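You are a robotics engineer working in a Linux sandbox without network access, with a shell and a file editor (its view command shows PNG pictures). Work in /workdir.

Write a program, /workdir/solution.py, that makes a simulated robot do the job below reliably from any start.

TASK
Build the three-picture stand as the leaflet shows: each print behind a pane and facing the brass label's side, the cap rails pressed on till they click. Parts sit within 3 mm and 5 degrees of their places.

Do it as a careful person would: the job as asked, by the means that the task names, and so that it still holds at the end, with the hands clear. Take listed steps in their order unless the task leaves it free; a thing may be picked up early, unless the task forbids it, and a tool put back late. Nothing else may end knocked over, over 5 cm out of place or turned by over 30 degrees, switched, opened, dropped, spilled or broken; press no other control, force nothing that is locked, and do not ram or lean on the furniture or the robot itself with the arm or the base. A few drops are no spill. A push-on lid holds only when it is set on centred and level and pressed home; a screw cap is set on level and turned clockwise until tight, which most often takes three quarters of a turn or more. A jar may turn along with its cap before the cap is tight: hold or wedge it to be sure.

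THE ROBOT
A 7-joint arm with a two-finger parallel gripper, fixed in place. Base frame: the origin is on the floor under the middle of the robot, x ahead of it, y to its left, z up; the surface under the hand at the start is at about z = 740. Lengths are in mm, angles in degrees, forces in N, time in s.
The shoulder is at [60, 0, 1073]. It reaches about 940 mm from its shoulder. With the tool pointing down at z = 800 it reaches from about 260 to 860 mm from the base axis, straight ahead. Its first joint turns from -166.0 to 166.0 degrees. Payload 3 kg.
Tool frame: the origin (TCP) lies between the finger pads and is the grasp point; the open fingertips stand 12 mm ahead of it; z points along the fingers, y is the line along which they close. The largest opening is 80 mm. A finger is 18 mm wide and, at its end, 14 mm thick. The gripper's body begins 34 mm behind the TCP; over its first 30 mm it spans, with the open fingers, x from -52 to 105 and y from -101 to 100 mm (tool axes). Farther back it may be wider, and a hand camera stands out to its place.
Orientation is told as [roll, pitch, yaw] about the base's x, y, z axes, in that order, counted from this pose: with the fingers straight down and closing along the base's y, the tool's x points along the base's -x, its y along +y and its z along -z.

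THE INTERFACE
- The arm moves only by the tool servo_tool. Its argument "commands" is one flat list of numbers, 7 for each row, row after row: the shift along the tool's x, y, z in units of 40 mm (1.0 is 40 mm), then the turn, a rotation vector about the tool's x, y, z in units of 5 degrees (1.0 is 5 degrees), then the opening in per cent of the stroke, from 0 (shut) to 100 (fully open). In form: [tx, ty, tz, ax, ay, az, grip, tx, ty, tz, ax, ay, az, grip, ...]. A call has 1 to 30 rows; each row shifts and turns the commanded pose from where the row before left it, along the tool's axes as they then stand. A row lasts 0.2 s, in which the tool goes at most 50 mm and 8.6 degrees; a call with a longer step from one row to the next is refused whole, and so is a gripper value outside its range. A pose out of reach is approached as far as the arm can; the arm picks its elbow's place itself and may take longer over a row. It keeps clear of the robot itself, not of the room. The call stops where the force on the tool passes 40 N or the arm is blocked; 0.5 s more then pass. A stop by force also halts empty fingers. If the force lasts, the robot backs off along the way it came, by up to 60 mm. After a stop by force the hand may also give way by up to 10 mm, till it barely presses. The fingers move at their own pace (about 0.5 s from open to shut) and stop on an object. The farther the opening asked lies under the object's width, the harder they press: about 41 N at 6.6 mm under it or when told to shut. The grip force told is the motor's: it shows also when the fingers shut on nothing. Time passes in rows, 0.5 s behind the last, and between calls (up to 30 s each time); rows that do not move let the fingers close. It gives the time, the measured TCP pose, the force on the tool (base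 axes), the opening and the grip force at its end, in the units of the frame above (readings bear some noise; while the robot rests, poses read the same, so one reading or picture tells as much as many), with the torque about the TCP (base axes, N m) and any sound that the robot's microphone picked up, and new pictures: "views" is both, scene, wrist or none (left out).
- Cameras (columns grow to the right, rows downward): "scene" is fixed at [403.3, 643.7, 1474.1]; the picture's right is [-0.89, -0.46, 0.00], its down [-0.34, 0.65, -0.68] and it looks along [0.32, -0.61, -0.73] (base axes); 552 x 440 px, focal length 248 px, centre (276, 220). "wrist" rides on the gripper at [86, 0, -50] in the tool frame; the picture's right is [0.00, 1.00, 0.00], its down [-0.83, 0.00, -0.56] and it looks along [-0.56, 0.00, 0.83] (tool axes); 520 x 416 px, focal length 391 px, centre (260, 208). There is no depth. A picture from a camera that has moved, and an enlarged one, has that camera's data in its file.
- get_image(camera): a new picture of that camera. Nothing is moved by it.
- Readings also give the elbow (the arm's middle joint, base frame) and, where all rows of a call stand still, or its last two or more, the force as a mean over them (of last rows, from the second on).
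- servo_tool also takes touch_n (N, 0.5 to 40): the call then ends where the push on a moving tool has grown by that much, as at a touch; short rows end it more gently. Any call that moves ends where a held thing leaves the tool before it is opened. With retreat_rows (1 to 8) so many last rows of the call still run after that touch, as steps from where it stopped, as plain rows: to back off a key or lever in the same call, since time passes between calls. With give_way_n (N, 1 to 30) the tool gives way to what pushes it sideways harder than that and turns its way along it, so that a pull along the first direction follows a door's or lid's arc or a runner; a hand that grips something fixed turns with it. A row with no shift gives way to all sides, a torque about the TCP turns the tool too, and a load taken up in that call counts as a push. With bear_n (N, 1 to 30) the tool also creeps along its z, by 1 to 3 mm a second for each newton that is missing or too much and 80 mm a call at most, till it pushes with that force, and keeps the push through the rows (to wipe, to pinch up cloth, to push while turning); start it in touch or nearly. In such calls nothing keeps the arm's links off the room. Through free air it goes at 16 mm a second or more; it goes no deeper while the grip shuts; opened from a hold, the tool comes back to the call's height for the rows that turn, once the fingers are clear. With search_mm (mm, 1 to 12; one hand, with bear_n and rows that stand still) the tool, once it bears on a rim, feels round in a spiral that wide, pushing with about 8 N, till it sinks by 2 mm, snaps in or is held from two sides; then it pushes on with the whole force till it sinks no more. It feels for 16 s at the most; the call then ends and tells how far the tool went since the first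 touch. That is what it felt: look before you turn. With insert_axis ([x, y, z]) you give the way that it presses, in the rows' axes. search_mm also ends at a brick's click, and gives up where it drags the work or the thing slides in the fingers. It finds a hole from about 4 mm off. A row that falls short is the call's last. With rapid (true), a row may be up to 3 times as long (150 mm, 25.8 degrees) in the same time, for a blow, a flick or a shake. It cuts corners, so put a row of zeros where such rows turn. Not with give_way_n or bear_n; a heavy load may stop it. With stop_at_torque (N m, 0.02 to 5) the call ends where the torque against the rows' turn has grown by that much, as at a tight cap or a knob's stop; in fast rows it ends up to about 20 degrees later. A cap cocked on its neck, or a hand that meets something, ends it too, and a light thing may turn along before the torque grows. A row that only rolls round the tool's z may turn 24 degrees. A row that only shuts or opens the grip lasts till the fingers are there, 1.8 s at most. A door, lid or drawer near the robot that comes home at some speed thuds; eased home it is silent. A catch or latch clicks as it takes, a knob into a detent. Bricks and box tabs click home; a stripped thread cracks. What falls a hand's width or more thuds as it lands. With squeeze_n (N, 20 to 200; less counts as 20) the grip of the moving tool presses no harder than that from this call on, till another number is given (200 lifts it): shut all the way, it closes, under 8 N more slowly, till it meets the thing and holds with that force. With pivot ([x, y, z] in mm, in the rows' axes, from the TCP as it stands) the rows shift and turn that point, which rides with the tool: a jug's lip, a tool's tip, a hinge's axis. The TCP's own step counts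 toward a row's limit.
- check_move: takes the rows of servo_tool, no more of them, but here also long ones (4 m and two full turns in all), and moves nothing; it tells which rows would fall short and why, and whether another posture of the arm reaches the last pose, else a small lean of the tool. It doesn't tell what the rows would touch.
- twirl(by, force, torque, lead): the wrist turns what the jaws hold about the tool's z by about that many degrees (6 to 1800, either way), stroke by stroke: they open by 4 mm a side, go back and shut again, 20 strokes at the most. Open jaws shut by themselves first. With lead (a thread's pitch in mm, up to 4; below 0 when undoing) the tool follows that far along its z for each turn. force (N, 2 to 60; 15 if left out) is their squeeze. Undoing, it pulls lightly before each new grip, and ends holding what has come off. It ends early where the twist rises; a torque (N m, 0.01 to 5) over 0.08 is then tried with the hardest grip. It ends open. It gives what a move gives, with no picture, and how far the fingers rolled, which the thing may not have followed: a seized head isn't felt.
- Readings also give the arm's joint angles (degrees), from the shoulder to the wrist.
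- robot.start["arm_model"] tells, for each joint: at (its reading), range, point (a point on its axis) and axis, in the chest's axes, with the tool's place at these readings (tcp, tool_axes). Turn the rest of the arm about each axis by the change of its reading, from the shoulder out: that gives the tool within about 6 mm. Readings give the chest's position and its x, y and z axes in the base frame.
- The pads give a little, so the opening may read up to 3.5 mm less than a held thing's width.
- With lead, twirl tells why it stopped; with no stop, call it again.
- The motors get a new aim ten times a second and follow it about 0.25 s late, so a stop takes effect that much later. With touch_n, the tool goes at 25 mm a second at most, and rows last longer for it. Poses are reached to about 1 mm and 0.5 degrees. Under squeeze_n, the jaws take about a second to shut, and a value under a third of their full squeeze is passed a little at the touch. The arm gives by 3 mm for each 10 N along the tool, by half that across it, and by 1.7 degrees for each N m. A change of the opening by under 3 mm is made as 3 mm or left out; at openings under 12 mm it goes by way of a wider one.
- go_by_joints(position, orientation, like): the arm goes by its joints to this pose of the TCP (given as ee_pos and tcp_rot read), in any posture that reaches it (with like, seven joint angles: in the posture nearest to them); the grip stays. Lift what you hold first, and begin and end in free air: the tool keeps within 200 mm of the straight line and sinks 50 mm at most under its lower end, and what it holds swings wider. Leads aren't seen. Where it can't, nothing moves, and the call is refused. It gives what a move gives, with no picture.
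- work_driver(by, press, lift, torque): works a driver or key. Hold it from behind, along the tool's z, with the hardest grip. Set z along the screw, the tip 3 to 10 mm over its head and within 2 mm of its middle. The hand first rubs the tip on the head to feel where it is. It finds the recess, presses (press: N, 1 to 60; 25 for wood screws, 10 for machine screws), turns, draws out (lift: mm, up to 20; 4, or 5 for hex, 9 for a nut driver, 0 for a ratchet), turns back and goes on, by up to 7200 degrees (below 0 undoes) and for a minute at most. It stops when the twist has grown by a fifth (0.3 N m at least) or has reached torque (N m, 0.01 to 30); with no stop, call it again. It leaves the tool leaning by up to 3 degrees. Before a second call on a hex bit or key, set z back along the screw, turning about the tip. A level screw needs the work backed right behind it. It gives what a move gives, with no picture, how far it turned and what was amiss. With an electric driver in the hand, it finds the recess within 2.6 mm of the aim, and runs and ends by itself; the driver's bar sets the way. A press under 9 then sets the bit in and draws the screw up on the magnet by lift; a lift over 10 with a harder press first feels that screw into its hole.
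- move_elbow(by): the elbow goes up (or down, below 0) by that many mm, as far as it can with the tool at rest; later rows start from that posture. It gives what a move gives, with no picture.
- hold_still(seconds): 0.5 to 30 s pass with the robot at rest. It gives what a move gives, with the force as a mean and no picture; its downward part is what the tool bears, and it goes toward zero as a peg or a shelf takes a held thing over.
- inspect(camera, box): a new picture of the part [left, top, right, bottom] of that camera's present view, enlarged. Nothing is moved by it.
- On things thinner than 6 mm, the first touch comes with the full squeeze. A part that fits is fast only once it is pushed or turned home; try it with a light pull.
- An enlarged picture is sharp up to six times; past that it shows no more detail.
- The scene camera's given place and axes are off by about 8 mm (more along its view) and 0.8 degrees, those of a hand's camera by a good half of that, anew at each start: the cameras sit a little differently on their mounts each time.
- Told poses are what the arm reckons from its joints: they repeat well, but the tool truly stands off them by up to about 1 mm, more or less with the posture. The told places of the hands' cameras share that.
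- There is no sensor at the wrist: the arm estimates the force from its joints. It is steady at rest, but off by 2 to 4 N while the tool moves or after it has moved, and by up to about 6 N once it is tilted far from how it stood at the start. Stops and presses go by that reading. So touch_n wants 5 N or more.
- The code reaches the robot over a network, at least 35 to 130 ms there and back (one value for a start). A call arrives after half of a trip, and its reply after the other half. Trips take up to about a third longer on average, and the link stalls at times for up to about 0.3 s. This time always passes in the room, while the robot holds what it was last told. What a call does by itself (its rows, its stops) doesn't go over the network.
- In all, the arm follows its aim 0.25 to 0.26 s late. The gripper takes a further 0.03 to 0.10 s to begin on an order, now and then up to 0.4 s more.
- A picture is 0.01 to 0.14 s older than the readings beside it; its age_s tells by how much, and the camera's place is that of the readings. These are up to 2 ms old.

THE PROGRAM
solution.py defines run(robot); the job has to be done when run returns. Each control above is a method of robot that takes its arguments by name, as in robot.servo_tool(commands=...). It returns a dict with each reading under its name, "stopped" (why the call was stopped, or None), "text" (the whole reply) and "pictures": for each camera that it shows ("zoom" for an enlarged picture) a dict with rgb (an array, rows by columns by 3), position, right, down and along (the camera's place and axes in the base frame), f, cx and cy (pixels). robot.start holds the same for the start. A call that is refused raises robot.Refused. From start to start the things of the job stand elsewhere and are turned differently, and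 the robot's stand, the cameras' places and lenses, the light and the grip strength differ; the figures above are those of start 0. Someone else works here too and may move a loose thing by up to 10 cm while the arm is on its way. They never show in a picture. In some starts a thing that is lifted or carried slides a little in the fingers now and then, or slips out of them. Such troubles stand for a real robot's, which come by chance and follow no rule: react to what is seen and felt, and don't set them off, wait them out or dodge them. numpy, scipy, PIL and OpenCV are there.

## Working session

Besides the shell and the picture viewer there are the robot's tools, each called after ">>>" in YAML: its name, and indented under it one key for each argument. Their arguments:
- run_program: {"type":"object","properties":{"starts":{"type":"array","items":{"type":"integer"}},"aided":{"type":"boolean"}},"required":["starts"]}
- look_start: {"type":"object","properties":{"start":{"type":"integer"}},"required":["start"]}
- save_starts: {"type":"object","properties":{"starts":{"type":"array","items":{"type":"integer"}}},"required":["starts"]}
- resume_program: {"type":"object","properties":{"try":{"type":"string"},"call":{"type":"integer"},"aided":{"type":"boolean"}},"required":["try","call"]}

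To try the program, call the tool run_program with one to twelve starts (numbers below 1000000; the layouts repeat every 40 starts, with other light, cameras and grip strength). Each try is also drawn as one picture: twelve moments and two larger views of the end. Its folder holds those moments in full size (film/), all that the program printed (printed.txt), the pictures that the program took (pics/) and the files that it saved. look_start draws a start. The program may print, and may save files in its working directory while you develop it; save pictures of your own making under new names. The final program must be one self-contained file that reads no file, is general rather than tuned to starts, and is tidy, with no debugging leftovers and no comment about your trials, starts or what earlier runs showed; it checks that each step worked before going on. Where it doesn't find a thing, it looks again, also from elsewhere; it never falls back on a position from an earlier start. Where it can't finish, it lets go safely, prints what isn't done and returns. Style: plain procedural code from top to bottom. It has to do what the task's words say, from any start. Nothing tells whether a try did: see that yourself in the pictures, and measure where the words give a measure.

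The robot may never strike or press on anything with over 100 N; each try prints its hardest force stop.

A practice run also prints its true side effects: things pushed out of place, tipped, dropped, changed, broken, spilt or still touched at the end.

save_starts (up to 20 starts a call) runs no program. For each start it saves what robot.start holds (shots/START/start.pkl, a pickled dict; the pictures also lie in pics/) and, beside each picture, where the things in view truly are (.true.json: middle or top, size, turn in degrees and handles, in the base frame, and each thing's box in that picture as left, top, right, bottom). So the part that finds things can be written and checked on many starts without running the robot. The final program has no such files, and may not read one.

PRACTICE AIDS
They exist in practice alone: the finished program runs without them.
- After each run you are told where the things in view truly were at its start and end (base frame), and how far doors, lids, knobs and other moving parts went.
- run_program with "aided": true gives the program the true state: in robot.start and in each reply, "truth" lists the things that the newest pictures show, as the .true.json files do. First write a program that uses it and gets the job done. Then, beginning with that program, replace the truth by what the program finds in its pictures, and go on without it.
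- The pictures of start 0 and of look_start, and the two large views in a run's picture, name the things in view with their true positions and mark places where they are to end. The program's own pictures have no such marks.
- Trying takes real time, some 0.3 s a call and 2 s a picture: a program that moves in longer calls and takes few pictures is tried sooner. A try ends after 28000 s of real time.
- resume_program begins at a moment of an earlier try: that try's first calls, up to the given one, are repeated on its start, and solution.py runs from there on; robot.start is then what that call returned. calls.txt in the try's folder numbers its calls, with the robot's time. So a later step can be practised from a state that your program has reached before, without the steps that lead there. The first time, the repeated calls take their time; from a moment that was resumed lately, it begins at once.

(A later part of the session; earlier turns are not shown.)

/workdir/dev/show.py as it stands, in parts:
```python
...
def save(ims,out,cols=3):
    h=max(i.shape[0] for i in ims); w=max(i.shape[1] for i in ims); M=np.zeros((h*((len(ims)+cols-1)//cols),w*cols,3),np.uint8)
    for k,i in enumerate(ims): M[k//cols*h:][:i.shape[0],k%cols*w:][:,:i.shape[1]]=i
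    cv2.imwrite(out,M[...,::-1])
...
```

>>> run_program:
  starts: [200,201,202,203,204,205,206,207,208,209,210,211]
  aided: false

```text
start 200: the program ran to its end; ended at 564 s after 351 calls; force stops 0; side effects: none; picture: runs/062_start200/film.png
truly, at the start (base frame, mm): grooved gilt frame middle [737.0, -180.0, 808.0], turned -90.0 degrees; red flower print middle [628.0, 350.0, 799.0], turned -90.0 degrees; acrylic pane middle [738.0, 460.0, 799.0], turned -90.0 degrees; grooved gilt frame middle [627.0, -180.0, 808.0], turned -90.0 degrees; blue flower print middle [518.0, 350.0, 799.0], turned -90.0 degrees; acrylic pane middle [628.0, 460.0, 799.0], turned -90.0 degrees; grooved gilt frame middle [517.0, -180.0, 808.0], turned -90.0 degrees; yellow flower print middle [738.0, 350.0, 799.0], turned -90.0 degrees; acrylic pane middle [518.0, 460.0, 799.0], turned -90.0 degrees; brass pillar middle [707.0, -290.0, 810.0], turned -90.0 degrees; brass pillar middle [607.0, -290.0, 810.0], turned -90.0 degrees; cap rail middle [528.0, 216.0, 756.0], turned 107.0 degrees; cap rail middle [539.0, 64.0, 756.0], turned 57.0 degrees; cap rail middle [532.0, -58.0, 756.0], turned -38.0 degrees
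truly, at the end (base frame, mm): grooved gilt frame middle [682.0, 187.0, 824.0], turned -90.0 degrees; red flower print middle [685.0, 188.0, 832.0], turned -90.0 degrees; acrylic pane middle [680.0, -17.0, 832.0], turned -90.0 degrees; grooved gilt frame middle [682.0, 85.0, 824.0], turned -90.0 degrees; blue flower print middle [684.0, 85.0, 832.0], turned -90.0 degrees; acrylic pane middle [680.0, 85.0, 832.0], turned -90.0 degrees; grooved gilt frame middle [682.0, -17.0, 824.0], turned -90.0 degrees; yellow flower print middle [685.0, -17.0, 832.0], turned -90.0 degrees; acrylic pane middle [681.0, 187.0, 832.0], turned -90.0 degrees; brass pillar middle [682.0, -85.0, 826.0], turned -90.0 degrees; brass pillar middle [682.0, 255.0, 826.0], turned -90.0 degrees; cap rail middle [682.0, 187.0, 883.0], turned 90.0 degrees; cap rail middle [682.0, 85.0, 883.0], turned 90.0 degrees; cap rail middle [682.0, -17.0, 883.0], turned 90.0 degrees; mantel job board middle [627.0, 85.0, 754.0], turned -90.0 degrees; walnut plinth middle [682.0, 85.0, 764.0], turned -90.0 degrees
The stand is built.

start 201: the program ran to its end; ended at 622 s after 397 calls; force stops 0; side effects: none; picture: runs/062_start201/film.png
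truly, at the start (base frame, mm): grooved gilt frame middle [719.0, 394.0, 808.0], turned -45.0 degrees; red flower print middle [268.0, 692.0, 799.0], turned -45.0 degrees; acrylic pane middle [268.0, 847.0, 799.0], turned -45.0 degrees; grooved gilt frame middle [641.0, 316.0, 808.0], turned -45.0 degrees; blue flower print middle [190.0, 614.0, 799.0], turned -45.0 degrees; acrylic pane middle [190.0, 770.0, 799.0], turned -45.0 degrees; grooved gilt frame middle [564.0, 238.0, 808.0], turned -45.0 degrees; yellow flower print middle [345.0, 770.0, 799.0], turned -45.0 degrees; acrylic pane middle [112.0, 692.0, 799.0], turned -45.0 degrees; brass pillar middle [776.0, 295.0, 810.0], turned -45.0 degrees; brass pillar middle [705.0, 224.0, 810.0], turned -45.0 degrees; cap rail middle [302.0, 528.0, 756.0], turned -41.0 degrees; cap rail middle [402.0, 408.0, 756.0], turned -141.0 degrees; cap rail middle [479.0, 351.0, 756.0], turned -43.0 degrees; mantel job board middle [454.0, 503.0, 754.0], turned -45.0 degrees; walnut plinth middle [493.0, 542.0, 764.0], turned -45.0 degrees
truly, at the end (base frame, mm): grooved gilt frame middle [421.0, 615.0, 824.0], turned -45.0 degrees; red flower print middle [422.0, 617.0, 832.0], turned -45.0 degrees; acrylic pane middle [564.0, 469.0, 832.0], turned -45.0 degrees; grooved gilt frame middle [493.0, 542.0, 824.0], turned -45.0 degrees; blue flower print middle [495.0, 544.0, 832.0], turned -45.0 degrees; acrylic pane middle [492.0, 541.0, 832.0], turned -45.0 degrees; grooved gilt frame middle [565.0, 470.0, 824.0], turned -45.0 degrees; yellow flower print middle [567.0, 472.0, 832.0], turned -45.0 degrees; acrylic pane middle [419.0, 613.0, 832.0], turned -45.0 degrees; brass pillar middle [613.0, 422.0, 826.0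], turned -45.0 degrees; brass pillar middle [373.0, 663.0, 826.0], turned -45.0 degrees; cap rail middle [421.0, 615.0, 883.0], turned -45.0 degrees; cap rail middle [493.0, 542.0, 883.0], turned -45.0 degrees; cap rail middle [565.0, 470.0, 883.0], turned -45.0 degrees; mantel job board middle [454.0, 504.0, 754.0], turned -45.0 degrees; walnut plinth middle [493.0, 542.0, 764.0], turned -45.0 degrees
The stand is built.

start 202: the program ran to its end; ended at 560 s after 351 calls; force stops 0; side effects: none; picture: runs/062_start202/film.png
truly, at the start (base frame, mm): grooved gilt frame middle [613.0, 288.0, 808.0], turned -45.0 degrees; red flower print middle [161.0, 586.0, 799.0], turned -45.0 degrees; acrylic pane middle [161.0, 741.0, 799.0], turned -45.0 degrees; grooved gilt frame middle [535.0, 210.0, 808.0], turned -45.0 degrees; blue flower print middle [84.0, 508.0, 799.0], turned -45.0 degrees; acrylic pane middle [84.0, 664.0, 799.0], turned -45.0 degrees; grooved gilt frame middle [457.0, 132.0, 808.0], turned -45.0 degrees; yellow flower print middle [239.0, 664.0, 799.0], turned -45.0 degrees; acrylic pane middle [6.0, 586.0, 799.0], turned -45.0 degrees; brass pillar middle [670.0, 189.0, 810.0], turned -45.0 degrees; brass pillar middle [599.0, 118.0, 810.0], turned -45.0 degrees; cap rail middle [176.0, 428.0, 756.0], turned -161.0 degrees; cap rail middle [284.0, 334.0, 756.0], turned -48.0 degrees; cap rail middle [386.0, 225.0, 756.0], turned 102.0 degrees; walnut plinth middle [387.0, 436.0, 764.0], turned -45.0 degrees; mantel job board middle [348.0, 397.0, 754.0], turned -45.0 degrees
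truly, at the end (base frame, mm): grooved gilt frame middle [315.0, 509.0, 824.0], turned -45.0 degrees; red flower print middle [316.0, 511.0, 832.0], turned -45.0 degrees; acrylic pane middle [458.0, 363.0, 832.0], turned -45.0 degrees; grooved gilt frame middle [387.0, 437.0, 824.0], turned -45.0 degrees; blue flower print middle [389.0, 438.0, 832.0], turned -45.0 degrees; acrylic pane middle [385.0, 435.0, 832.0], turned -45.0 degrees; grooved gilt frame middle [459.0, 364.0, 824.0], turned -45.0 degrees; yellow flower print middle [461.0, 366.0, 832.0], turned -45.0 degrees; acrylic pane middle [313.0, 507.0, 832.0], turned -45.0 degrees; brass pillar middle [507.0, 316.0, 826.0], turned -45.0 degrees; brass pillar middle [267.0, 557.0, 826.0], turned -45.0 degrees; cap rail middle [315.0, 509.0, 883.0], turned -45.0 degrees; cap rail middle [387.0, 437.0, 883.0], turned -45.0 degrees; cap rail middle [459.0, 364.0, 883.0], turned 135.0 degrees; mantel job board middle [348.0, 397.0, 754.0], turned -45.0 degrees; walnut plinth middle [387.0, 436.0, 764.0], turned -45.0 degrees
The stand is built.

start 203: the program ran to its end; ended at 536 s after 348 calls; force stops 0; side effects: none; picture: runs/062_start203/film.png
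truly, at the start (base frame, mm): grooved gilt frame middle [578.0, 323.0, 808.0], turned -45.0 degrees; red flower print middle [126.0, 621.0, 799.0], turned -45.0 degrees; acrylic pane middle [126.0, 777.0, 799.0], turned -45.0 degrees; grooved gilt frame middle [500.0, 245.0, 808.0], turned -45.0 degrees; blue flower print middle [48.0, 543.0, 799.0], turned -45.0 degrees; acrylic pane middle [48.0, 699.0, 799.0], turned -45.0 degrees; grooved gilt frame middle [422.0, 168.0, 808.0], turned -45.0 degrees; yellow flower print middle [204.0, 699.0, 799.0], turned -45.0 degrees; acrylic pane middle [-29.0, 621.0, 799.0], turned -45.0 degrees; brass pillar middle [634.0, 224.0, 810.0], turned -45.0 degrees; brass pillar middle [564.0, 153.0, 810.0], turned -45.0 degrees; cap rail middle [161.0, 457.0, 756.0], turned -41.0 degrees; cap rail middle [258.0, 359.0, 756.0], turned 133.0 degrees; cap rail middle [337.0, 281.0, 756.0], turned -43.0 degrees; walnut plinth middle [351.0, 472.0, 764.0], turned -45.0 degrees; mantel job board middle [313.0, 433.0, 754.0], turned -45.0 degrees
truly, at the end (base frame, mm): grooved gilt frame middle [280.0, 544.0, 824.0], turned -45.0 degrees; red flower print middle [281.0, 545.0, 832.0], turned -45.0 degrees; acrylic pane middle [422.0, 399.0, 832.0], turned -45.0 degrees; grooved gilt frame middle [351.0, 472.0, 824.0], turned -45.0 degrees; blue flower print middle [353.0, 474.0, 832.0], turned -45.0 degrees; acrylic pane middle [350.0, 471.0, 832.0], turned -45.0 degrees; grooved gilt frame middle [424.0, 400.0, 824.0], turned -45.0 degrees; yellow flower print middle [425.0, 402.0, 832.0], turned -45.0 degrees; acrylic pane middle [278.0, 542.0, 832.0], turned -45.0 degrees; brass pillar middle [472.0, 352.0, 826.0], turned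 -45.0 degrees; brass pillar middle [231.0, 592.0, 826.0], turned -45.0 degrees; cap rail middle [280.0, 544.0, 883.0], turned -45.0 degrees; cap rail middle [351.0, 472.0, 883.0], turned 135.0 degrees; cap rail middle [424.0, 400.0, 883.0], turned -45.0 degrees; mantel job board middle [313.0, 433.0, 754.0], turned -45.0 degrees; walnut plinth middle [351.0, 472.0, 764.0], turned -45.0 degrees
The stand is built.

start 204: the program ran to its end; ended at 534 s after 337 calls; force stops 0; side effects: none; picture: runs/062_start204/film.png
truly, at the start (base frame, mm): grooved gilt frame middle [719.0, 252.0, 808.0], turned -45.0 degrees; red flower print middle [268.0, 550.0, 799.0], turned -45.0 degrees; acrylic pane middle [268.0, 706.0, 799.0], turned -45.0 degrees; grooved gilt frame middle [641.0, 175.0, 808.0], turned -45.0 degrees; blue flower print middle [190.0, 473.0, 799.0], turned -45.0 degrees; acrylic pane middle [190.0, 628.0, 799.0], turned -45.0 degrees; grooved gilt frame middle [564.0, 97.0, 808.0], turned -45.0 degrees; yellow flower print middle [345.0, 628.0, 799.0], turned -45.0 degrees; acrylic pane middle [112.0, 550.0, 799.0], turned -45.0 degrees; brass pillar middle [776.0, 153.0, 810.0], turned -45.0 degrees; brass pillar middle [705.0, 83.0, 810.0], turned -45.0 degrees; cap rail middle [302.0, 387.0, 756.0], turned -41.0 degrees; cap rail middle [397.0, 272.0, 756.0], turned -117.0 degrees; cap rail middle [479.0, 210.0, 756.0], turned -43.0 degrees
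truly, at the end (base frame, mm): grooved gilt frame middle [421.0, 473.0, 824.0], turned -45.0 degrees; red flower print middle [422.0, 475.0, 832.0], turned -45.0 degrees; acrylic pane middle [563.0, 327.0, 832.0], turned -45.0 degrees; grooved gilt frame middle [493.0, 401.0, 824.0], turned -45.0 degrees; blue flower print middle [494.0, 403.0, 832.0], turned -45.0 degrees; acrylic pane middle [491.0, 399.0, 832.0], turned -45.0 degrees; grooved gilt frame middle [565.0, 329.0, 824.0], turned -45.0 degrees; yellow flower print middle [567.0, 331.0, 832.0], turned -45.0 degrees; acrylic pane middle [419.0, 472.0, 832.0], turned -45.0 degrees; brass pillar middle [613.0, 281.0, 826.0], turned -45.0 degrees; brass pillar middle [373.0, 522.0, 826.0], turned -45.0 degrees; cap rail middle [421.0, 473.0, 883.0], turned -45.0 degrees; cap rail middle [493.0, 401.0, 883.0], turned -45.0 degrees; cap rail middle [565.0, 329.0, 883.0], turned -45.0 degrees; mantel job board middle [454.0, 362.0, 754.0], turned -45.0 degrees; walnut plinth middle [493.0, 401.0, 764.0], turned -45.0 degrees
The stand is built.

start 205: the program ran to its end; ended at 598 s after 380 calls; force stops 0; side effects: none; picture: runs/062_start205/film.png
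truly, at the start (base frame, mm): grooved gilt frame middle [719.0, 394.0, 808.0], turned -45.0 degrees; red flower print middle [268.0, 692.0, 799.0], turned -45.0 degrees; acrylic pane middle [268.0, 847.0, 799.0], turned -45.0 degrees; grooved gilt frame middle [641.0, 316.0, 808.0], turned -45.0 degrees; blue flower print middle [190.0, 614.0, 799.0], turned -45.0 degrees; acrylic pane middle [190.0, 770.0, 799.0], turned -45.0 degrees; grooved gilt frame middle [564.0, 238.0, 808.0], turned -45.0 degrees; yellow flower print middle [345.0, 770.0, 799.0], turned -45.0 degrees; acrylic pane middle [112.0, 692.0, 799.0], turned -45.0 degrees; brass pillar middle [776.0, 295.0, 810.0], turned -45.0 degrees; brass pillar middle [705.0, 224.0, 810.0], turned -45.0 degrees; cap rail middle [302.0, 528.0, 756.0], turned -41.0 degrees; cap rail middle [406.0, 433.0, 756.0], turned -153.0 degrees; cap rail middle [456.0, 356.0, 756.0], turned -171.0 degrees; mantel job board middle [454.0, 503.0, 754.0], turned -45.0 degrees; walnut plinth middle [493.0, 542.0, 764.0], turned -45.0 degrees
truly, at the end (base frame, mm): grooved gilt frame middle [421.0, 615.0, 824.0], turned -45.0 degrees; red flower print middle [422.0, 616.0, 832.0], turned -45.0 degrees; acrylic pane middle [563.0, 469.0, 832.0], turned -45.0 degrees; grooved gilt frame middle [493.0, 543.0, 824.0], turned -45.0 degrees; blue flower print middle [495.0, 544.0, 832.0], turned -45.0 degrees; acrylic pane middle [491.0, 541.0, 832.0], turned -45.0 degrees; grooved gilt frame middle [565.0, 471.0, 824.0], turned -45.0 degrees; yellow flower print middle [567.0, 472.0, 832.0], turned -45.0 degrees; acrylic pane middle [419.0, 614.0, 832.0], turned -45.0 degrees; brass pillar middle [613.0, 422.0, 826.0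], turned -45.0 degrees; brass pillar middle [373.0, 663.0, 826.0], turned -45.0 degrees; cap rail middle [421.0, 615.0, 883.0], turned -45.0 degrees; cap rail middle [493.0, 543.0, 883.0], turned -45.0 degrees; cap rail middle [565.0, 471.0, 883.0], turned -45.0 degrees; mantel job board middle [454.0, 504.0, 754.0], turned -45.0 degrees; walnut plinth middle [493.0, 543.0, 764.0], turned -45.0 degrees
The stand is built.

start 206: the program ran to its end; ended at 587 s after 380 calls; force stops 0; side effects: none; picture: runs/062_start206/film.png
truly, at the start (base frame, mm): grooved gilt frame middle [380.0, 637.0, 808.0], turned 0.0 degrees; red flower print middle [-150.0, 528.0, 799.0], turned 0.0 degrees; acrylic pane middle [-260.0, 638.0, 799.0], turned 0.0 degrees; grooved gilt frame middle [380.0, 527.0, 808.0], turned 0.0 degrees; blue flower print middle [-150.0, 418.0, 799.0], turned 0.0 degrees; acrylic pane middle [-260.0, 528.0, 799.0], turned 0.0 degrees; grooved gilt frame middle [380.0, 417.0, 808.0], turned 0.0 degrees; yellow flower print middle [-150.0, 638.0, 799.0], turned 0.0 degrees; acrylic pane middle [-260.0, 418.0, 799.0], turned 0.0 degrees; brass pillar middle [490.0, 607.0, 810.0], turned 0.0 degrees; brass pillar middle [490.0, 507.0, 810.0], turned 0.0 degrees; cap rail middle [-10.0, 437.0, 756.0], turned 4.0 degrees; cap rail middle [104.0, 450.0, 756.0], turned -178.0 degrees; cap rail middle [240.0, 437.0, 756.0], turned 2.0 degrees
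truly, at the end (base frame, mm): grooved gilt frame middle [13.0, 582.0, 824.0], turned 0.0 degrees; red flower print middle [13.0, 584.0, 832.0], turned 0.0 degrees; acrylic pane middle [216.0, 580.0, 832.0], turned 0.0 degrees; grooved gilt frame middle [115.0, 582.0, 824.0], turned 0.0 degrees; blue flower print middle [115.0, 585.0, 832.0], turned 0.0 degrees; acrylic pane middle [114.0, 580.0, 832.0], turned 0.0 degrees; grooved gilt frame middle [217.0, 582.0, 824.0], turned 0.0 degrees; yellow flower print middle [216.0, 584.0, 832.0], turned 0.0 degrees; acrylic pane middle [13.0, 580.0, 832.0], turned 0.0 degrees; brass pillar middle [285.0, 582.0, 826.0], turned 0.0 degrees; brass pillar middle [-55.0, 582.0, 826.0], turned 0.0 degrees; cap rail middle [13.0, 582.0, 883.0], turned 0.0 degrees; cap rail middle [115.0, 582.0, 883.0], turned -180.0 degrees; cap rail middle [217.0, 582.0, 883.0], turned 0.0 degrees; mantel job board middle [115.0, 527.0, 754.0], turned 0.0 degrees; walnut plinth middle [115.0, 582.0, 764.0], turned 0.0 degrees
The stand is built.

start 207: the program ran to its end; ended at 598 s after 378 calls; force stops 0; side effects: none; picture: runs/062_start207/film.png
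truly, at the start (base frame, mm): grooved gilt frame middle [648.0, 394.0, 808.0], turned -45.0 degrees; red flower print middle [197.0, 692.0, 799.0], turned -45.0 degrees; acrylic pane middle [197.0, 847.0, 799.0], turned -45.0 degrees; grooved gilt frame middle [571.0, 316.0, 808.0], turned -45.0 degrees; blue flower print middle [119.0, 614.0, 799.0], turned -45.0 degrees; acrylic pane middle [119.0, 770.0, 799.0], turned -45.0 degrees; grooved gilt frame middle [493.0, 238.0, 808.0], turned -45.0 degrees; yellow flower print middle [275.0, 770.0, 799.0], turned -45.0 degrees; acrylic pane middle [41.0, 692.0, 799.0], turned -45.0 degrees; brass pillar middle [705.0, 295.0, 810.0], turned -45.0 degrees; brass pillar middle [634.0, 224.0, 810.0], turned -45.0 degrees; cap rail middle [218.0, 533.0, 756.0], turned 84.0 degrees; cap rail middle [324.0, 421.0, 756.0], turned -124.0 degrees; cap rail middle [408.0, 351.0, 756.0], turned -43.0 degrees; mantel job board middle [383.0, 503.0, 754.0], turned -45.0 degrees
truly, at the end (base frame, mm): grooved gilt frame middle [350.0, 615.0, 824.0], turned -45.0 degrees; red flower print middle [352.0, 616.0, 832.0], turned -45.0 degrees; acrylic pane middle [493.0, 469.0, 832.0], turned -45.0 degrees; grooved gilt frame middle [422.0, 542.0, 824.0], turned -45.0 degrees; blue flower print middle [424.0, 544.0, 832.0], turned -45.0 degrees; acrylic pane middle [421.0, 540.0, 832.0], turned -45.0 degrees; grooved gilt frame middle [494.0, 471.0, 824.0], turned -45.0 degrees; yellow flower print middle [496.0, 473.0, 832.0], turned -45.0 degrees; acrylic pane middle [349.0, 614.0, 832.0], turned -45.0 degrees; brass pillar middle [542.0, 422.0, 826.0], turned -45.0 degrees; brass pillar middle [302.0, 663.0, 826.0], turned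 -45.0 degrees; cap rail middle [350.0, 615.0, 883.0], turned 135.0 degrees; cap rail middle [422.0, 542.0, 883.0], turned -45.0 degrees; cap rail middle [494.0, 471.0, 883.0], turned -45.0 degrees; mantel job board middle [383.0, 504.0, 754.0], turned -45.0 degrees; walnut plinth middle [422.0, 543.0, 764.0], turned -45.0 degrees
The stand is built.

start 208: the program ran to its end; ended at 597 s after 388 calls; force stops 0; side effects: none; picture: runs/062_start208/film.png
truly, at the start (base frame, mm): grooved gilt frame middle [648.0, 394.0, 808.0], turned -45.0 degrees; red flower print middle [197.0, 692.0, 799.0], turned -45.0 degrees; acrylic pane middle [197.0, 847.0, 799.0], turned -45.0 degrees; grooved gilt frame middle [571.0, 316.0, 808.0], turned -45.0 degrees; blue flower print middle [119.0, 614.0, 799.0], turned -45.0 degrees; acrylic pane middle [119.0, 770.0, 799.0], turned -45.0 degrees; grooved gilt frame middle [493.0, 238.0, 808.0], turned -45.0 degrees; yellow flower print middle [275.0, 770.0, 799.0], turned -45.0 degrees; acrylic pane middle [41.0, 692.0, 799.0], turned -45.0 degrees; brass pillar middle [705.0, 295.0, 810.0], turned -45.0 degrees; brass pillar middle [634.0, 224.0, 810.0], turned -45.0 degrees; cap rail middle [231.0, 528.0, 756.0], turned -41.0 degrees; cap rail middle [320.0, 440.0, 756.0], turned -48.0 degrees; cap rail middle [408.0, 351.0, 756.0], turned -43.0 degrees
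truly, at the end (base frame, mm): grooved gilt frame middle [350.0, 615.0, 824.0], turned -45.0 degrees; red flower print middle [352.0, 616.0, 832.0], turned -45.0 degrees; acrylic pane middle [493.0, 469.0, 832.0], turned -45.0 degrees; grooved gilt frame middle [422.0, 543.0, 824.0], turned -45.0 degrees; blue flower print middle [424.0, 545.0, 832.0], turned -45.0 degrees; acrylic pane middle [420.0, 541.0, 832.0], turned -45.0 degrees; grooved gilt frame middle [494.0, 471.0, 824.0], turned -45.0 degrees; yellow flower print middle [496.0, 473.0, 832.0], turned -45.0 degrees; acrylic pane middle [349.0, 613.0, 832.0], turned -45.0 degrees; brass pillar middle [542.0, 422.0, 826.0], turned -45.0 degrees; brass pillar middle [302.0, 663.0, 826.0], turned -45.0 degrees; cap rail middle [350.0, 615.0, 883.0], turned -45.0 degrees; cap rail middle [422.0, 543.0, 883.0], turned -45.0 degrees; cap rail middle [494.0, 471.0, 883.0], turned -45.0 degrees; mantel job board middle [383.0, 504.0, 754.0], turned -45.0 degrees; walnut plinth middle [422.0, 543.0, 764.0], turned -45.0 degrees
The stand is built.

start 209: the program ran to its end; ended at 566 s after 362 calls; force stops 0; side effects: none; picture: runs/062_start209/film.png
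truly, at the start (base frame, mm): grooved gilt frame middle [648.0, 394.0, 808.0], turned -45.0 degrees; red flower print middle [197.0, 692.0, 799.0], turned -45.0 degrees; acrylic pane middle [197.0, 847.0, 799.0], turned -45.0 degrees; grooved gilt frame middle [571.0, 316.0, 808.0], turned -45.0 degrees; blue flower print middle [119.0, 614.0, 799.0], turned -45.0 degrees; acrylic pane middle [119.0, 770.0, 799.0], turned -45.0 degrees; grooved gilt frame middle [493.0, 238.0, 808.0], turned -45.0 degrees; yellow flower print middle [275.0, 770.0, 799.0], turned -45.0 degrees; acrylic pane middle [41.0, 692.0, 799.0], turned -45.0 degrees; brass pillar middle [705.0, 295.0, 810.0], turned -45.0 degrees; brass pillar middle [634.0, 224.0, 810.0], turned -45.0 degrees; cap rail middle [231.0, 528.0, 756.0], turned -41.0 degrees; cap rail middle [320.0, 440.0, 756.0], turned -48.0 degrees; cap rail middle [408.0, 351.0, 756.0], turned -43.0 degrees; mantel job board middle [383.0, 503.0, 754.0], turned -45.0 degrees; walnut plinth middle [422.0, 542.0, 764.0], turned -45.0 degrees
truly, at the end (base frame, mm): grooved gilt frame middle [350.0, 615.0, 824.0], turned -45.0 degrees; red flower print middle [352.0, 616.0, 832.0], turned -45.0 degrees; acrylic pane middle [492.0, 469.0, 832.0], turned -45.0 degrees; grooved gilt frame middle [422.0, 543.0, 824.0], turned -45.0 degrees; blue flower print middle [424.0, 544.0, 832.0], turned -45.0 degrees; acrylic pane middle [420.0, 541.0, 832.0], turned -45.0 degrees; grooved gilt frame middle [494.0, 471.0, 824.0], turned -45.0 degrees; yellow flower print middle [496.0, 473.0, 832.0], turned -45.0 degrees; acrylic pane middle [349.0, 613.0, 832.0], turned -45.0 degrees; brass pillar middle [542.0, 423.0, 826.0],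 turned -45.0 degrees; brass pillar middle [302.0, 662.0, 826.0], turned -45.0 degrees; cap rail middle [350.0, 615.0, 883.0], turned -45.0 degrees; cap rail middle [422.0, 543.0, 883.0], turned -45.0 degrees; cap rail middle [494.0, 471.0, 883.0], turned -45.0 degrees; mantel job board middle [383.0, 504.0, 754.0], turned -45.0 degrees; walnut plinth middle [422.0, 543.0, 764.0], turned -45.0 degrees
The stand is built.

start 210: the program ran to its end; ended at 566 s after 347 calls; force stops 0; side effects: none; picture: runs/062_start210/film.png
truly, at the start (base frame, mm): grooved gilt frame middle [613.0, 358.0, 808.0], turned -45.0 degrees; red flower print middle [161.0, 656.0, 799.0], turned -45.0 degrees; acrylic pane middle [161.0, 812.0, 799.0], turned -45.0 degrees; grooved gilt frame middle [535.0, 281.0, 808.0], turned -45.0 degrees; blue flower print middle [84.0, 579.0, 799.0], turned -45.0 degrees; acrylic pane middle [84.0, 734.0, 799.0], turned -45.0 degrees; grooved gilt frame middle [458.0, 203.0, 808.0], turned -45.0 degrees; yellow flower print middle [239.0, 734.0, 799.0], turned -45.0 degrees; acrylic pane middle [6.0, 656.0, 799.0], turned -45.0 degrees; brass pillar middle [670.0, 260.0, 810.0], turned -45.0 degrees; brass pillar middle [599.0, 189.0, 810.0], turned -45.0 degrees; cap rail middle [196.0, 493.0, 756.0], turned -41.0 degrees; cap rail middle [284.0, 404.0, 756.0], turned -48.0 degrees; cap rail middle [361.0, 322.0, 756.0], turned 15.0 degrees; mantel job board middle [348.0, 468.0, 754.0], turned -45.0 degrees; walnut plinth middle [387.0, 507.0, 764.0], turned -45.0 degrees
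truly, at the end (base frame, mm): grooved gilt frame middle [315.0, 580.0, 824.0], turned -45.0 degrees; red flower print middle [317.0, 581.0, 832.0], turned -45.0 degrees; acrylic pane middle [457.0, 434.0, 832.0], turned -45.0 degrees; grooved gilt frame middle [386.0, 507.0, 824.0], turned -45.0 degrees; blue flower print middle [388.0, 509.0, 832.0], turned -45.0 degrees; acrylic pane middle [385.0, 505.0, 832.0], turned -45.0 degrees; grooved gilt frame middle [459.0, 436.0, 824.0], turned -45.0 degrees; yellow flower print middle [461.0, 438.0, 832.0], turned -45.0 degrees; acrylic pane middle [314.0, 578.0, 832.0], turned -45.0 degrees; brass pillar middle [507.0, 387.0, 826.0], turned -45.0 degrees; brass pillar middle [266.0, 627.0, 826.0], turned -45.0 degrees; cap rail middle [315.0, 580.0, 883.0], turned -45.0 degrees; cap rail middle [386.0, 507.0, 883.0], turned -45.0 degrees; cap rail middle [459.0, 436.0, 883.0], turned 135.0 degrees; mantel job board middle [348.0, 468.0, 754.0], turned -45.0 degrees; walnut plinth middle [387.0, 507.0, 764.0], turned -45.0 degrees
The stand is built.

start 211: the program ran to its end; ended at 293 s after 179 calls; force stops 0; side effects: none; picture: runs/062_start211/film.png
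truly, at the start (base frame, mm): grooved gilt frame middle [613.0, 358.0, 808.0], turned -45.0 degrees; red flower print middle [161.0, 656.0, 799.0], turned -45.0 degrees; acrylic pane middle [161.0, 812.0, 799.0], turned -45.0 degrees; grooved gilt frame middle [535.0, 281.0, 808.0], turned -45.0 degrees; blue flower print middle [84.0, 579.0, 799.0], turned -45.0 degrees; acrylic pane middle [84.0, 734.0, 799.0], turned -45.0 degrees; grooved gilt frame middle [458.0, 203.0, 808.0], turned -45.0 degrees; yellow flower print middle [239.0, 734.0, 799.0], turned -45.0 degrees; acrylic pane middle [6.0, 656.0, 799.0], turned -45.0 degrees; brass pillar middle [670.0, 260.0, 810.0], turned -45.0 degrees; brass pillar middle [599.0, 189.0, 810.0], turned -45.0 degrees; cap rail middle [209.0, 481.0, 756.0], turned 7.0 degrees; cap rail middle [284.0, 404.0, 756.0], turned -48.0 degrees; cap rail middle [373.0, 316.0, 756.0], turned -43.0 degrees; walnut plinth middle [387.0, 507.0, 764.0], turned -45.0 degrees; mantel job board middle [348.0, 468.0, 754.0], turned -45.0 degrees
truly, at the end (base frame, mm): grooved gilt frame middle [315.0, 579.0, 824.0], turned -45.0 degrees; red flower print middle [316.0, 582.0, 832.0], turned -45.0 degrees; acrylic pane middle [161.0, 812.0, 799.0], turned -45.0 degrees; grooved gilt frame middle [387.0, 507.0, 824.0], turned -45.0 degrees; blue flower print middle [388.0, 510.0, 832.0], turned -45.0 degrees; acrylic pane middle [110.0, 670.0, 764.0], turned -135.0 degrees; grooved gilt frame middle [459.0, 435.0, 824.0], turned -45.0 degrees; yellow flower print middle [461.0, 437.0, 832.0], turned -45.0 degrees; acrylic pane middle [313.0, 578.0, 832.0], turned -46.0 degrees; brass pillar middle [670.0, 260.0, 810.0], turned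 -45.0 degrees; brass pillar middle [599.0, 189.0, 810.0], turned -45.0 degrees; cap rail middle [209.0, 481.0, 756.0], turned 7.0 degrees; cap rail middle [284.0, 404.0, 756.0], turned -48.0 degrees; cap rail middle [373.0, 316.0, 756.0], turned -43.0 degrees; mantel job board middle [348.0, 468.0, 754.0], turned -45.0 degrees; walnut plinth middle [387.0, 507.0, 764.0], turned -45.0 degrees
Stopped: no pane was found in its holder. Not done: panes, cap rails, pillars.
```

View /workdir/runs/062_start211/film.png

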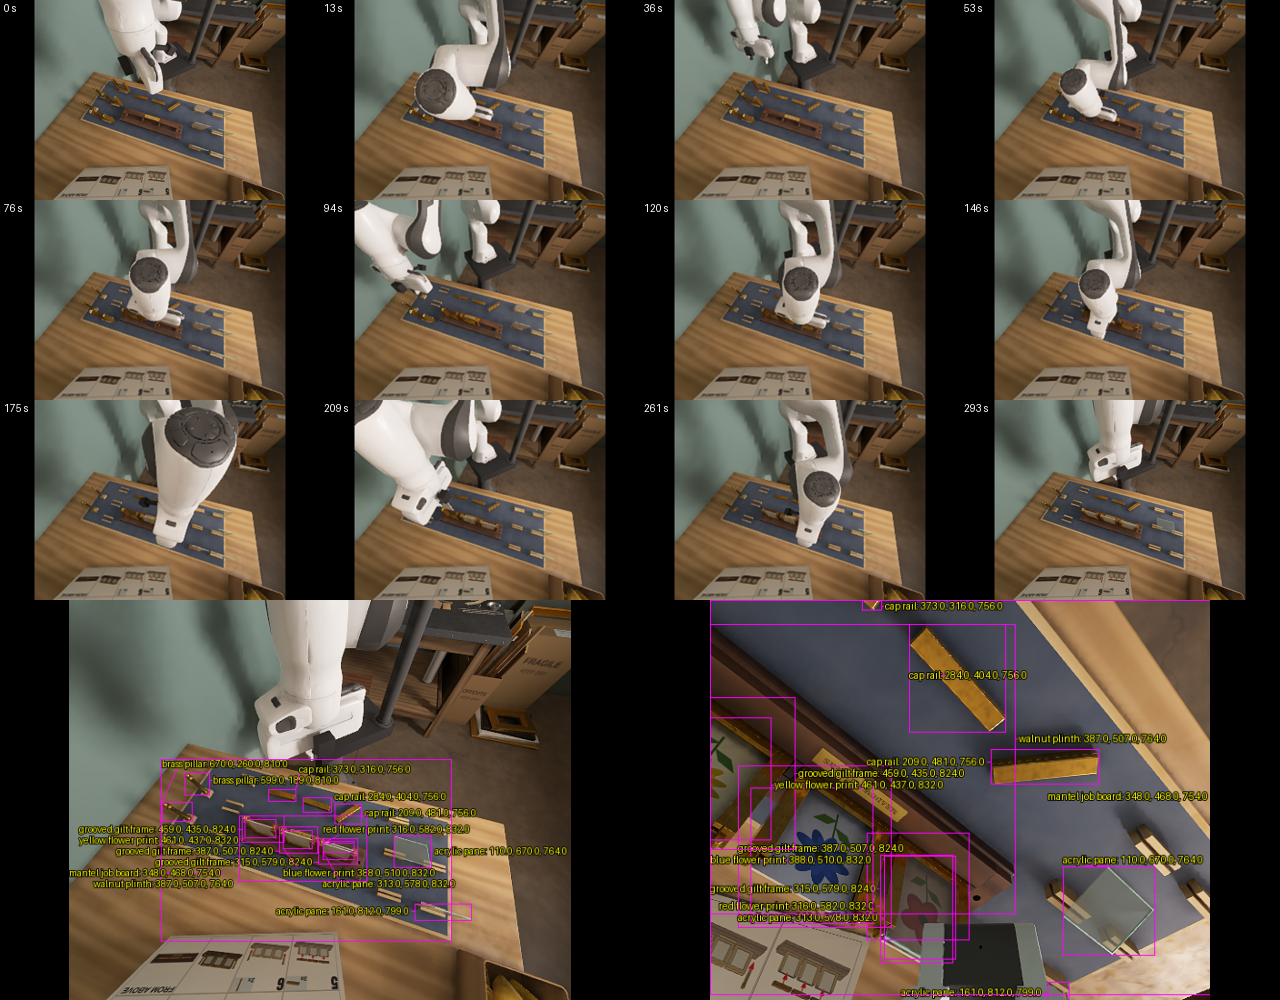

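```bash
cd /workdir && ls runs/062_start211 runs/062_start211/film runs/062_start211/pics | head -80 && tail -45 runs/062_start211/calls.txt | cut -c1-220; cat dev/hooks.py; ls dev
```

```text
runs/062_start211:
calls.txt
film
film.png
pics
printed.txt
solution.py

runs/062_start211/film:
00_0s.png
01_13s.png
02_36s.png
03_53s.png
04_76s.png
05_94s.png
06_120s.png
07_146s.png
08_175s.png
09_209s.png
10_261s.png
11_293s.png

runs/062_start211/pics:
000_scene.json
000_scene.png
000_wrist.json
000_wrist.png
001_scene.json
001_scene.png
004_wrist.json
004_wrist.png
008_wrist.json
008_wrist.png
011_wrist.json
011_wrist.png
015_wrist.json
015_wrist.png
019_wrist.json
019_wrist.png
022_wrist.json
022_wrist.png
026_wrist.json
026_wrist.png
029_wrist.json
029_wrist.png
033_wrist.json
033_wrist.png
038_zoom.json
038_zoom.png
060_zoom.json
060_zoom.png
082_zoom.json
082_zoom.png
105_zoom.json
105_zoom.png
128_zoom.json
128_zoom.png
151_zoom.json
151_zoom.png
172_zoom.json
172_zoom.png
195_zoom.json
195_zoom.png
205_zoom.json
205_zoom.png
208_zoom.json
208_zoom.png
212_zoom.json
212_zoom.png
135 221.8 s servo_tool
136 223.1 s servo_tool
137 225.6 s servo_tool
138 226.4 s servo_tool
139 227.3 s move_elbow
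140 231.1 s servo_tool
141 232.1 s servo_tool
142 232.2 s inspect
143 236.1 s servo_tool
144 236.9 s servo_tool
145 237.8 s servo_tool
146 240.2 s servo_tool
147 241.4 s servo_tool
148 242.6 s servo_tool
149 246.0 s servo_tool
150 247.0 s servo_tool
151 247.8 s servo_tool
152 248.6 s servo_tool
153 254.1 s servo_tool
154 255.3 s servo_tool
155 256.3 s servo_tool
156 257.1 s servo_tool
157 258.3 s servo_tool
158 260.7 s servo_tool
159 261.6 s servo_tool
160 262.5 s move_elbow
161 265.9 s servo_tool
162 266.9 s servo_tool
163 267.0 s inspect
164 270.9 s servo_tool
165 273.3 s servo_tool
166 274.5 s servo_tool
167 275.7 s servo_tool
168 278.3 s servo_tool
169 279.2 s move_elbow
170 282.6 s servo_tool
171 283.6 s servo_tool
172 283.7 s inspect
173 285.4 s servo_tool
174 286.4 s servo_tool
175 286.5 s inspect
176 288.8 s servo_tool
177 289.8 s servo_tool
178 289.9 s inspect
179 293.2 s servo_tool


# ======== dev hooks
import pickle, time
np.set_printoptions(suppress=True, linewidth=200, precision=1)
_log = open('log.txt', 'w'); _n = [0]; _truth = [None]; _tag = ['']; _notes = []; _calls = [0]; _joints = []
def numbers(T): return np.r_[T[:3, 3], Rotation.from_matrix(T[:3, :3]).as_euler('xyz', degrees=True)]
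def log(*a): print(f"[{state.reply['t']:.0f} #{_calls[0]}]", *a, file=_log, flush=True)
def _fmt(x):
    if isinstance(x, np.ndarray) and x.shape == (4, 4): return str(numbers(x @ pose(rx=180) if x[2, 2] < 0 else x))
    if isinstance(x, SimpleNamespace): return x.name
    if isinstance(x, dict): return 'pic'
    if isinstance(x, np.ndarray) and x.size > 8: return 'arr'
    if isinstance(x, (tuple, list)): return '(' + ', '.join(map(_fmt, x)) + ')'
    if isinstance(x, (float, np.floating)): return f'{x:.2f}'
    return str(x)
def _things():
    T = _truth[0]['things'] if isinstance(_truth[0], dict) else _truth[0]
    return [(t['name'], np.r_[at(inv(state.board), t['centre']), (t['yaw']-yaw_of(state.board)+135) % 180-135, t.get('tilt', 0)]) for t in T or [] if 'centre' in t and 'yaw' in t]
class _Robot:
    def __init__(s, r): s.r = r; s.start = r.start; s.Refused = r.Refused
    def __getattr__(s, name):
        def call(**kw):
            r = getattr(s.r, name)(**kw); _calls[0] += 1
            if 'joint angles' in r: _joints.append(np.r_[r['t'], r['joint angles']])
            if r.get('pictures'): _truth[0] = r.get('truth')
            if name == 'servo_tool':
                extra = [l[:90] for l in r['text'].split('\n') if not l.startswith(('t:', 'ee_pos', 'tcp_rot', 'wrist_force', 'moment', 'gripper_w', 'finger_f', 'joint', 'elbow', 'chest', 'mean force', 'stops so far'))]
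                extra = [e for e in extra if 'as much as was asked' not in e]
                if extra:
                    log('      !!', extra)
                    if not all('snap' in e for e in extra): _notes.append(f"t{r['t']:.0f} {_tag[0]} {[e[:60] for e in extra]}")
                    if 'left the tool' in r['text']:
                        state.reply = r; _notes.append(f"   LOST at {_fmt(tool())}")
            return r
        return call
_look = look
def look(around=None):
    pic = _look(around); _n[0] += 1
    if DUMP: pickle.dump(dict(pic=pic, mount=state.mount, board=state.board, tool=tool(), truth=_truth[0]), open(f'd{_n[0]:03d}_{_tag[0]}.pkl', 'wb'))
    return pic
def _wrap(name):
    f = globals()[name]
    def g(*a, **k):
        if name in ('measure_plinth', 'stand_frame', 'slide_in_sheet', 'close_frame', 'stand_pillar'): _tag[0] = name.split('_')[-1]; log('>>', name, *map(_fmt, a))
        r = f(*a, **k)
        more = ''
        if name in ('take', 'lower', 'grip', 'feel_down', 'press_home', 'push_clear'): more = f"tool {_fmt(tool())} F {state.board[:3, :3].T @ state.reply['wrist_force']} w {state.reply['gripper_width']}"
        if name == 'match_edges' and _truth[0]:
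            n, t = min(_things(), key=lambda t: np.linalg.norm(t[1][:2] - r[0][:2, 3])); more = f'd{_n[0]:03d} truth {n} {t}'
        if name == 'measure_plinth': more = f'{_fmt(state.board)} mount {_fmt(inv(pose(86, 0, -50, -34.15, 0, 90)) @ state.mount)}'
        if name == 'match_edges': a = a[1:2]
        if name != 'feel_down' or a[1:]: log('  ', name, *map(_fmt, a), '->', _fmt(r), more)
        if name in ('take', 'seat', 'bring_nearer', 'press_home') and not r or name == 'push_clear' or name == 'lower' and r > 3: _notes.append(f"t{state.reply['t']:.0f} {_tag[0]} {name} {_fmt(r)}")
        return r
    globals()[name] = g
for _name in 'feel_down measure_plinth stand_frame slide_in_sheet close_frame stand_pillar take lower seat match_edges flower_colour check_height press_home push_clear bring_nearer'.split(): _wrap(_name)
_run = run
def run(robot):
    _run(_Robot(robot))
    J = np.array(_joints); np.save('joints.npy', J); print('J', J[:, 1:].min(0).round().astype(int), J[:, 1:].max(0).round().astype(int))
    if _notes: print(*_notes[:14], sep='\n')
DUMP = True
_find_board = find_board
def find_board():
    B = _find_board()
    if LEAFLET and _calls[0] < 3:
        pic = dict(state.robot.start['pictures']['scene']); pic['pose'] = pose(*pic['position'])
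        pic['pose'][:3, :3] = np.array([pic['right'], pic['down'], pic['along']]).T
        p = pixels(pic, at(B, [(u, v, z) for u in (-220, 220) for v in (140, 330) for z in (0, 200)]))
        lo, hi = np.clip(p.min(0), 0, [500, 400]), np.clip(p.max(0), 40, [552, 440])
        z = state.robot.inspect(camera='scene', box=[int(x) for x in (*lo, *hi)])['pictures']['zoom']
        cv2.imwrite('leaflet.png', np.asarray(z['rgb'])[..., ::-1])
    return B
LEAFLET = False
base.py
board.py
cal.py
cal122.py
cal125.py
cal84.py
calx.py
caps.py
core.py
e1.py
e2.py
e3.py
e4.py
e5.py
grips.py
grips2.py
hooks.py
mkcal.py
mkres.py
mont.py
nud.py
off.py
planview.py
remeas.py
res.py
show.py
truth.py
vis.py
x.py
y.py
```

```bash
cd /workdir && ls runs | wc -l; grep -l "left the tool" runs/*/log.txt runs/*/printed.txt 2>/dev/null | sed 's,/[a-z]*.txt,,' | sort -u; echo; for f in $(grep -l "left the tool" runs/*/log.txt); do echo "== $f"; grep -B3 -A2 "left the tool" $f | cut -c1-200; done | head -120; echo; grep -h "Stopped" runs/*/printed.txt | sort | uniq -c
```

```text
215
runs/015_start1
runs/016_start1
runs/024_start41
runs/024_start7
runs/032_start19
runs/033_start29
runs/052_start125
runs/058_start128

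== runs/015_start1/log.txt
[14] 0 17.6 17.6 17.6 17.6 None None None [ 0.68  0.14 -0.3 ] 0
[17]    !! ["stopped in row 13: the force on the tool changed by as much as was asked; the commanded pose now lies on the row's line, as far along as the tool got"]
[24]    !! ['stopped in row 4: the held thing left the tool; the commanded pose is now the measured one']
[29] 1 17.6 17.6 0.0 0.0 None stopped in row 4: the held thing left the tool; the commanded pose is now the measured one None [ 16.95  -0.71 -50.2 ] 0
== runs/016_start1/log.txt
[92]    !! ["stopped in row 10: the force on the tool changed by as much as was asked; the commanded pose now lies on the row's line, as far along as the tool got"]
[108] frame 0 100.8 [17.6, 17.6, 17.6, 17.6] [ 1.46  0.21 -0.7 ] 0
[112]    !! ["stopped in row 10: the force on the tool changed by as much as was asked; the commanded pose now lies on the row's line, as far along as the tool got"]
[120]    !! ['stopped in row 3: the held thing left the tool; the commanded pose is now the measured one']
[121] frame 1 117.8 [17.6, 17.6, 0.0] [  10.73    0.   -113.  ] 0
[121]   at [ 273.25 -165.54   59.  ] [ 302.52 -165.54  213.  ]
[128]    !! ['stopped in row 3: the held thing left the tool; the commanded pose is now the measured one']
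[129] frame 2 126.5 [17.6, 0.0] [  9.95  -0.49 -24.9 ] 1
[129]   at [ 283.15 -165.54   59.  ] [ 313.2  -165.05  124.9 ]
== runs/024_start41/log.txt
[242 #162] >> slide_in_sheet -375 -165 -102
[247 #165]    match_edges [-375. -165.    0.    0.    0.    0.] -> ([-375.7 -161.9    0.     0.     0.     0.4], 0.60) d017 truth acrylic pane [-375.1 -163.6   50.    -0.     2. ]
[255 #169]    take sheet [-375.7 -165.    90.    -0.     0.     0. ] -> True tool [-375.6 -165.3  114.3    0.1    0.2    0.1] F [-0.6 -0.5  0. ] w 1.5
[255 #170]       !! ['stopped in row 5: the held thing left the tool; the commanded pose is now the measured one']
[257 #170]    seat sheet [-102.    -2.2  150.    -0.     0.     0. ] 66 -> False 
[261 #173]    match_edges [-375. -165.    0.    0.    0.    0.] -> ([-367.5 -162.5    0.     0.     0.     0.3], 0.20) d018 truth acrylic pane [-375.1  -53.3   50.    -0.     2. ]
== runs/024_start7/log.txt
[210 #140]    match_edges [-265. -165.    0.    0.    0.    0.] -> ([-264.7 -166.2    0.     0.     0.    -0.1], 0.67) d016 truth yellow flower print [-264.6 -164.6   49.6   -0.1    0. ]
[210 #140]    flower_colour pic -264.70 -165 -> yellow 
[220 #146]    take sheet [-264.7 -165.    90.    -0.     0.     0. ] -> True tool [-264.4 -165.2  115.5    0.3    0.     0.1] F [-2.3 -1.3  2. ] w 1.6
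[220 #147]       !! ['heard: thud', 'stopped in row 12: the held thing left the tool; the commanded pose is now the measured on']
[223 #147]    seat sheet [102.    2.2 123.   -0.    0.    0. ] 93 -> False 
[228 #150]    match_edges [-265. -165.    0.    0.    0.    0.] -> ([-245.9 -164.7    0.     0.     0.    -3.6], 0.19) d017 truth cap rail [-136.6 -149.9    6.6  -51.1    0. ]
== runs/032_start19/log.txt
[252 #164] >> slide_in_sheet -375 -55 0
[257 #167]    match_edges [-375.  -55.    0.    0.    0.    0.] -> ([-375.   -51.6    0.     0.     0.    -0.2], 0.61) d017 truth acrylic pane [-375.1  -52.7   49.7   -0.1    2. ]
[266 #172]    take sheet [-375.  -55.   70.   -0.    0.    0.] -> True tool [-374.6  -55.1   95.1    0.1    0.     0.1] F [ 0.1  0.8 -1.8] w 1.5
[266 #173]       !! ['stopped in row 4: the held thing left the tool; the commanded pose is now the measured one']
[268 #173]    seat sheet [  0.   -2.2 151.   -0.    0.    0. ] 45.00 -> False 
[272 #176]    match_edges [-375.  -55.    0.    0.    0.    0.] -> ([-378.8  -54.     0.     0.     0.     0.1], 0.57) d018 truth acrylic pane [-379.3  -54.1   49.7   -0.1    0. ]
== runs/033_start29/log.txt
[60 #45] >> stand_frame -55 0
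[63 #48]    match_edges [265. -55.   0.   0.   0.   0.] -> ([265.1 -55.2   0.    0.    0.    0.4], 0.48) d011 truth grooved gilt frame [264.8 -55.1  58.8  -0.    0. ]
[70 #53]    take frame [225.6 -55.   90.   -0.    0.  -90. ] -> True tool [226.  -55.4 114.8  -0.1  -0.1 -90. ] F [-0.1 -1.3 -1.4] w 12.7
[70 #54]       !! ['stopped in row 3: the held thing left the tool; the commanded pose is now the measured one']
[71 #54]    seat frame [-39.5   0.  106.   -0.    0.  -90. ] 14 -> False 
[74 #57]    match_edges [265. -55.   0.   0.   0.   0.] -> ([263.5 -55.7   0.    0.    0.    0.4], 0.45) d012 truth grooved gilt frame [263.4 -55.1  58.8  -0.    0. ]
== runs/052_start125/log.txt
[371 #243]    bring_nearer pane -374.85 55 -> True 
[378 #247]    match_edges [-375. -165.    0.    0.    0.    0.] -> ([-375.4 -168.     0.     0.     0.    -0.2], 0.59) d020 truth acrylic pane [-375.2 -165.9   49.9   -0.     2. ]
[388 #253]    take pane [-375.4 -165.    70.    -0.     0.     0. ] -> True tool [-375.4 -165.7   94.7    0.1    0.2   -0. ] F [-0.3 -0.8 -1.3] w 1.5
[388 #254]       !! ['heard: thud', 'stopped in row 12: the held thing left the tool; the commanded pose is now the measured on']
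[391 #254]    seat pane [102.   -2.2 151.   -0.    0.    0. ] 45.00 -> False 
[396 #258]    match_edges [-375. -165.    0.    0.    0.    0.] -> ([-364.9 -164.5    0.     0.     0.    -2.4], 0.16) d021 truth acrylic pane [-156.1 -225.4   -0.1   43.    98. ]
== runs/058_start128/log.txt
[249 #159] >> slide_in_sheet pane -165 -102
[254 #163]    match_edges [-375. -165.    0.    0.    0.    0.] -> ([-374.8 -162.7    0.     0.     0.    -0.1], 0.61) 
[264 #168]    take pane [-374.8 -165.    70.    -0.     0.     0. ] -> True tool [-374.6 -165.3   94.6   -0.    -0.1    0.1] F [-1.3  0.2  1.8] w 1.5
[264 #169]       !! ['stopped in row 4: the held thing left the tool; the commanded pose is now the measured one']
[265 #169]    seat pane [-102.    -2.2  151.    -0.     0.     0. ] 45.00 -> False 
[270 #173]    match_edges [-375. -165.    0.    0.    0.    0.] -> ([-375.1 -169.3    0.     0.     0.    -0.3], 0.62) 

      2 Stopped: no pane was found in its holder. Not done: panes, cap rails, pillars.
      1 Stopped: no sheet was found in its holder. Not done: panes, cap rails, pillars.
      1 Stopped: no sheet was found in its holder. Not done: prints, panes, cap rails, pillars.
      1 Stopped: the cap rail did not click. Not done: cap rails, pillars.
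      1 Stopped: the pane does not go into the near holder. Not done: panes, cap rails, pillars.
      1 Stopped: the pillar could not be brought into its hole. Not done: pillars.
      1 Stopped: the pillar stayed in the fingers. Not done: pillars.
      4 Stopped: the sheet does not stand in its place. Not done: prints, panes, cap rails, pillars.
```

```bash
cd /workdir && cat dev/res.py dev/mkcal.py dev/y.py dev/calx.py dev/truth.py | cut -c1-220; python3 - <<'E'
from PIL import Image
ims=[Image.open(f'/workdir/runs/062_start211/pics/{n}_zoom.png').convert('RGB') for n in ('195','205','208','212')]
print([i.size for i in ims])
w,h=ims[0].size
M=Image.new('RGB',(2*w,2*h))
for k,i in enumerate(ims): M.paste(i,((k%2)*w,(k//2)*h))
M.save('/tmp/m211.png')
E
```

```text
def resume(robot, dump):
    robot = _Robot(robot)
    state.robot, state.reply, state.clicked = robot, dict(robot.start), False
    state.board, state.mount = np.array(dump[0]), np.array(dump[1])
    state.aim = state.board @ tool()
    state.grip = 0 if state.reply['finger_force'] > 10 else state.reply['gripper_width'] / 0.8
    if 'wrist' not in robot.start['pictures']: robot.start['pictures'] = robot.get_image(camera='wrist')['pictures']
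def near_truth(name):
    return [t for n, t in _things() if name in n]
import pickle,glob,sys
f=sorted(glob.glob(f'runs/{sys.argv[1]}/d0*.pkl'))[-1]; d=pickle.load(open(f,'rb'))
open('dev/calx.py','w').write(f"\nCAL = ({d['board'].tolist()}, {d['mount'].tolist()})\n")

def st(tag):
    for cam in ('wrist', 'scene'):
        r = state.robot.get_image(camera=cam)
        T = [t for n, t in _things() if 'pillar' in n and t[0] < 0]
        if T: print(tag, cam, _fmt(tool()), T[0], state.reply['gripper_width'], state.reply['finger_force']); return
_grip = grip
def grip(o):
    r = _grip(o); st(f'grip {o}'); return r
def run(robot):
    resume(robot, CAL); _tag[0] = 'x'
    st('start'); right_pillar(-170); st('righted')
    go(hand(-170, 0, 135, 0)); grip(0); grip(28); go(hand(-170, 0, 165, 0))

CAL = ([[0.7059013311274919, 0.7083101797323226, 0.0, 386.5351746361447], [-0.7083101797323226, 0.7059013311274919, 0.0, 506.3178643566318], [0.0, 0.0, 1.0, 748.9800770792529], [0.0, 0.0, 0.0, 1.0]], [[0.0081168555871361
import json, numpy as np
def board_truth(s):
    T=json.load(open(f'/workdir/shots/{s%40}/pics/000_scene.true.json'))['things']
    b=[t for t in T if 'frame' in t['name']]
    c=np.mean([t['centre'] for t in b],0); yaw=b[0]['yaw']
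    a=np.radians(yaw); c[:2]-=265*np.array([np.cos(a),np.sin(a)]); c[2]=749
    return c,yaw
[(520, 416), (520, 416), (520, 416), (520, 416)]
```

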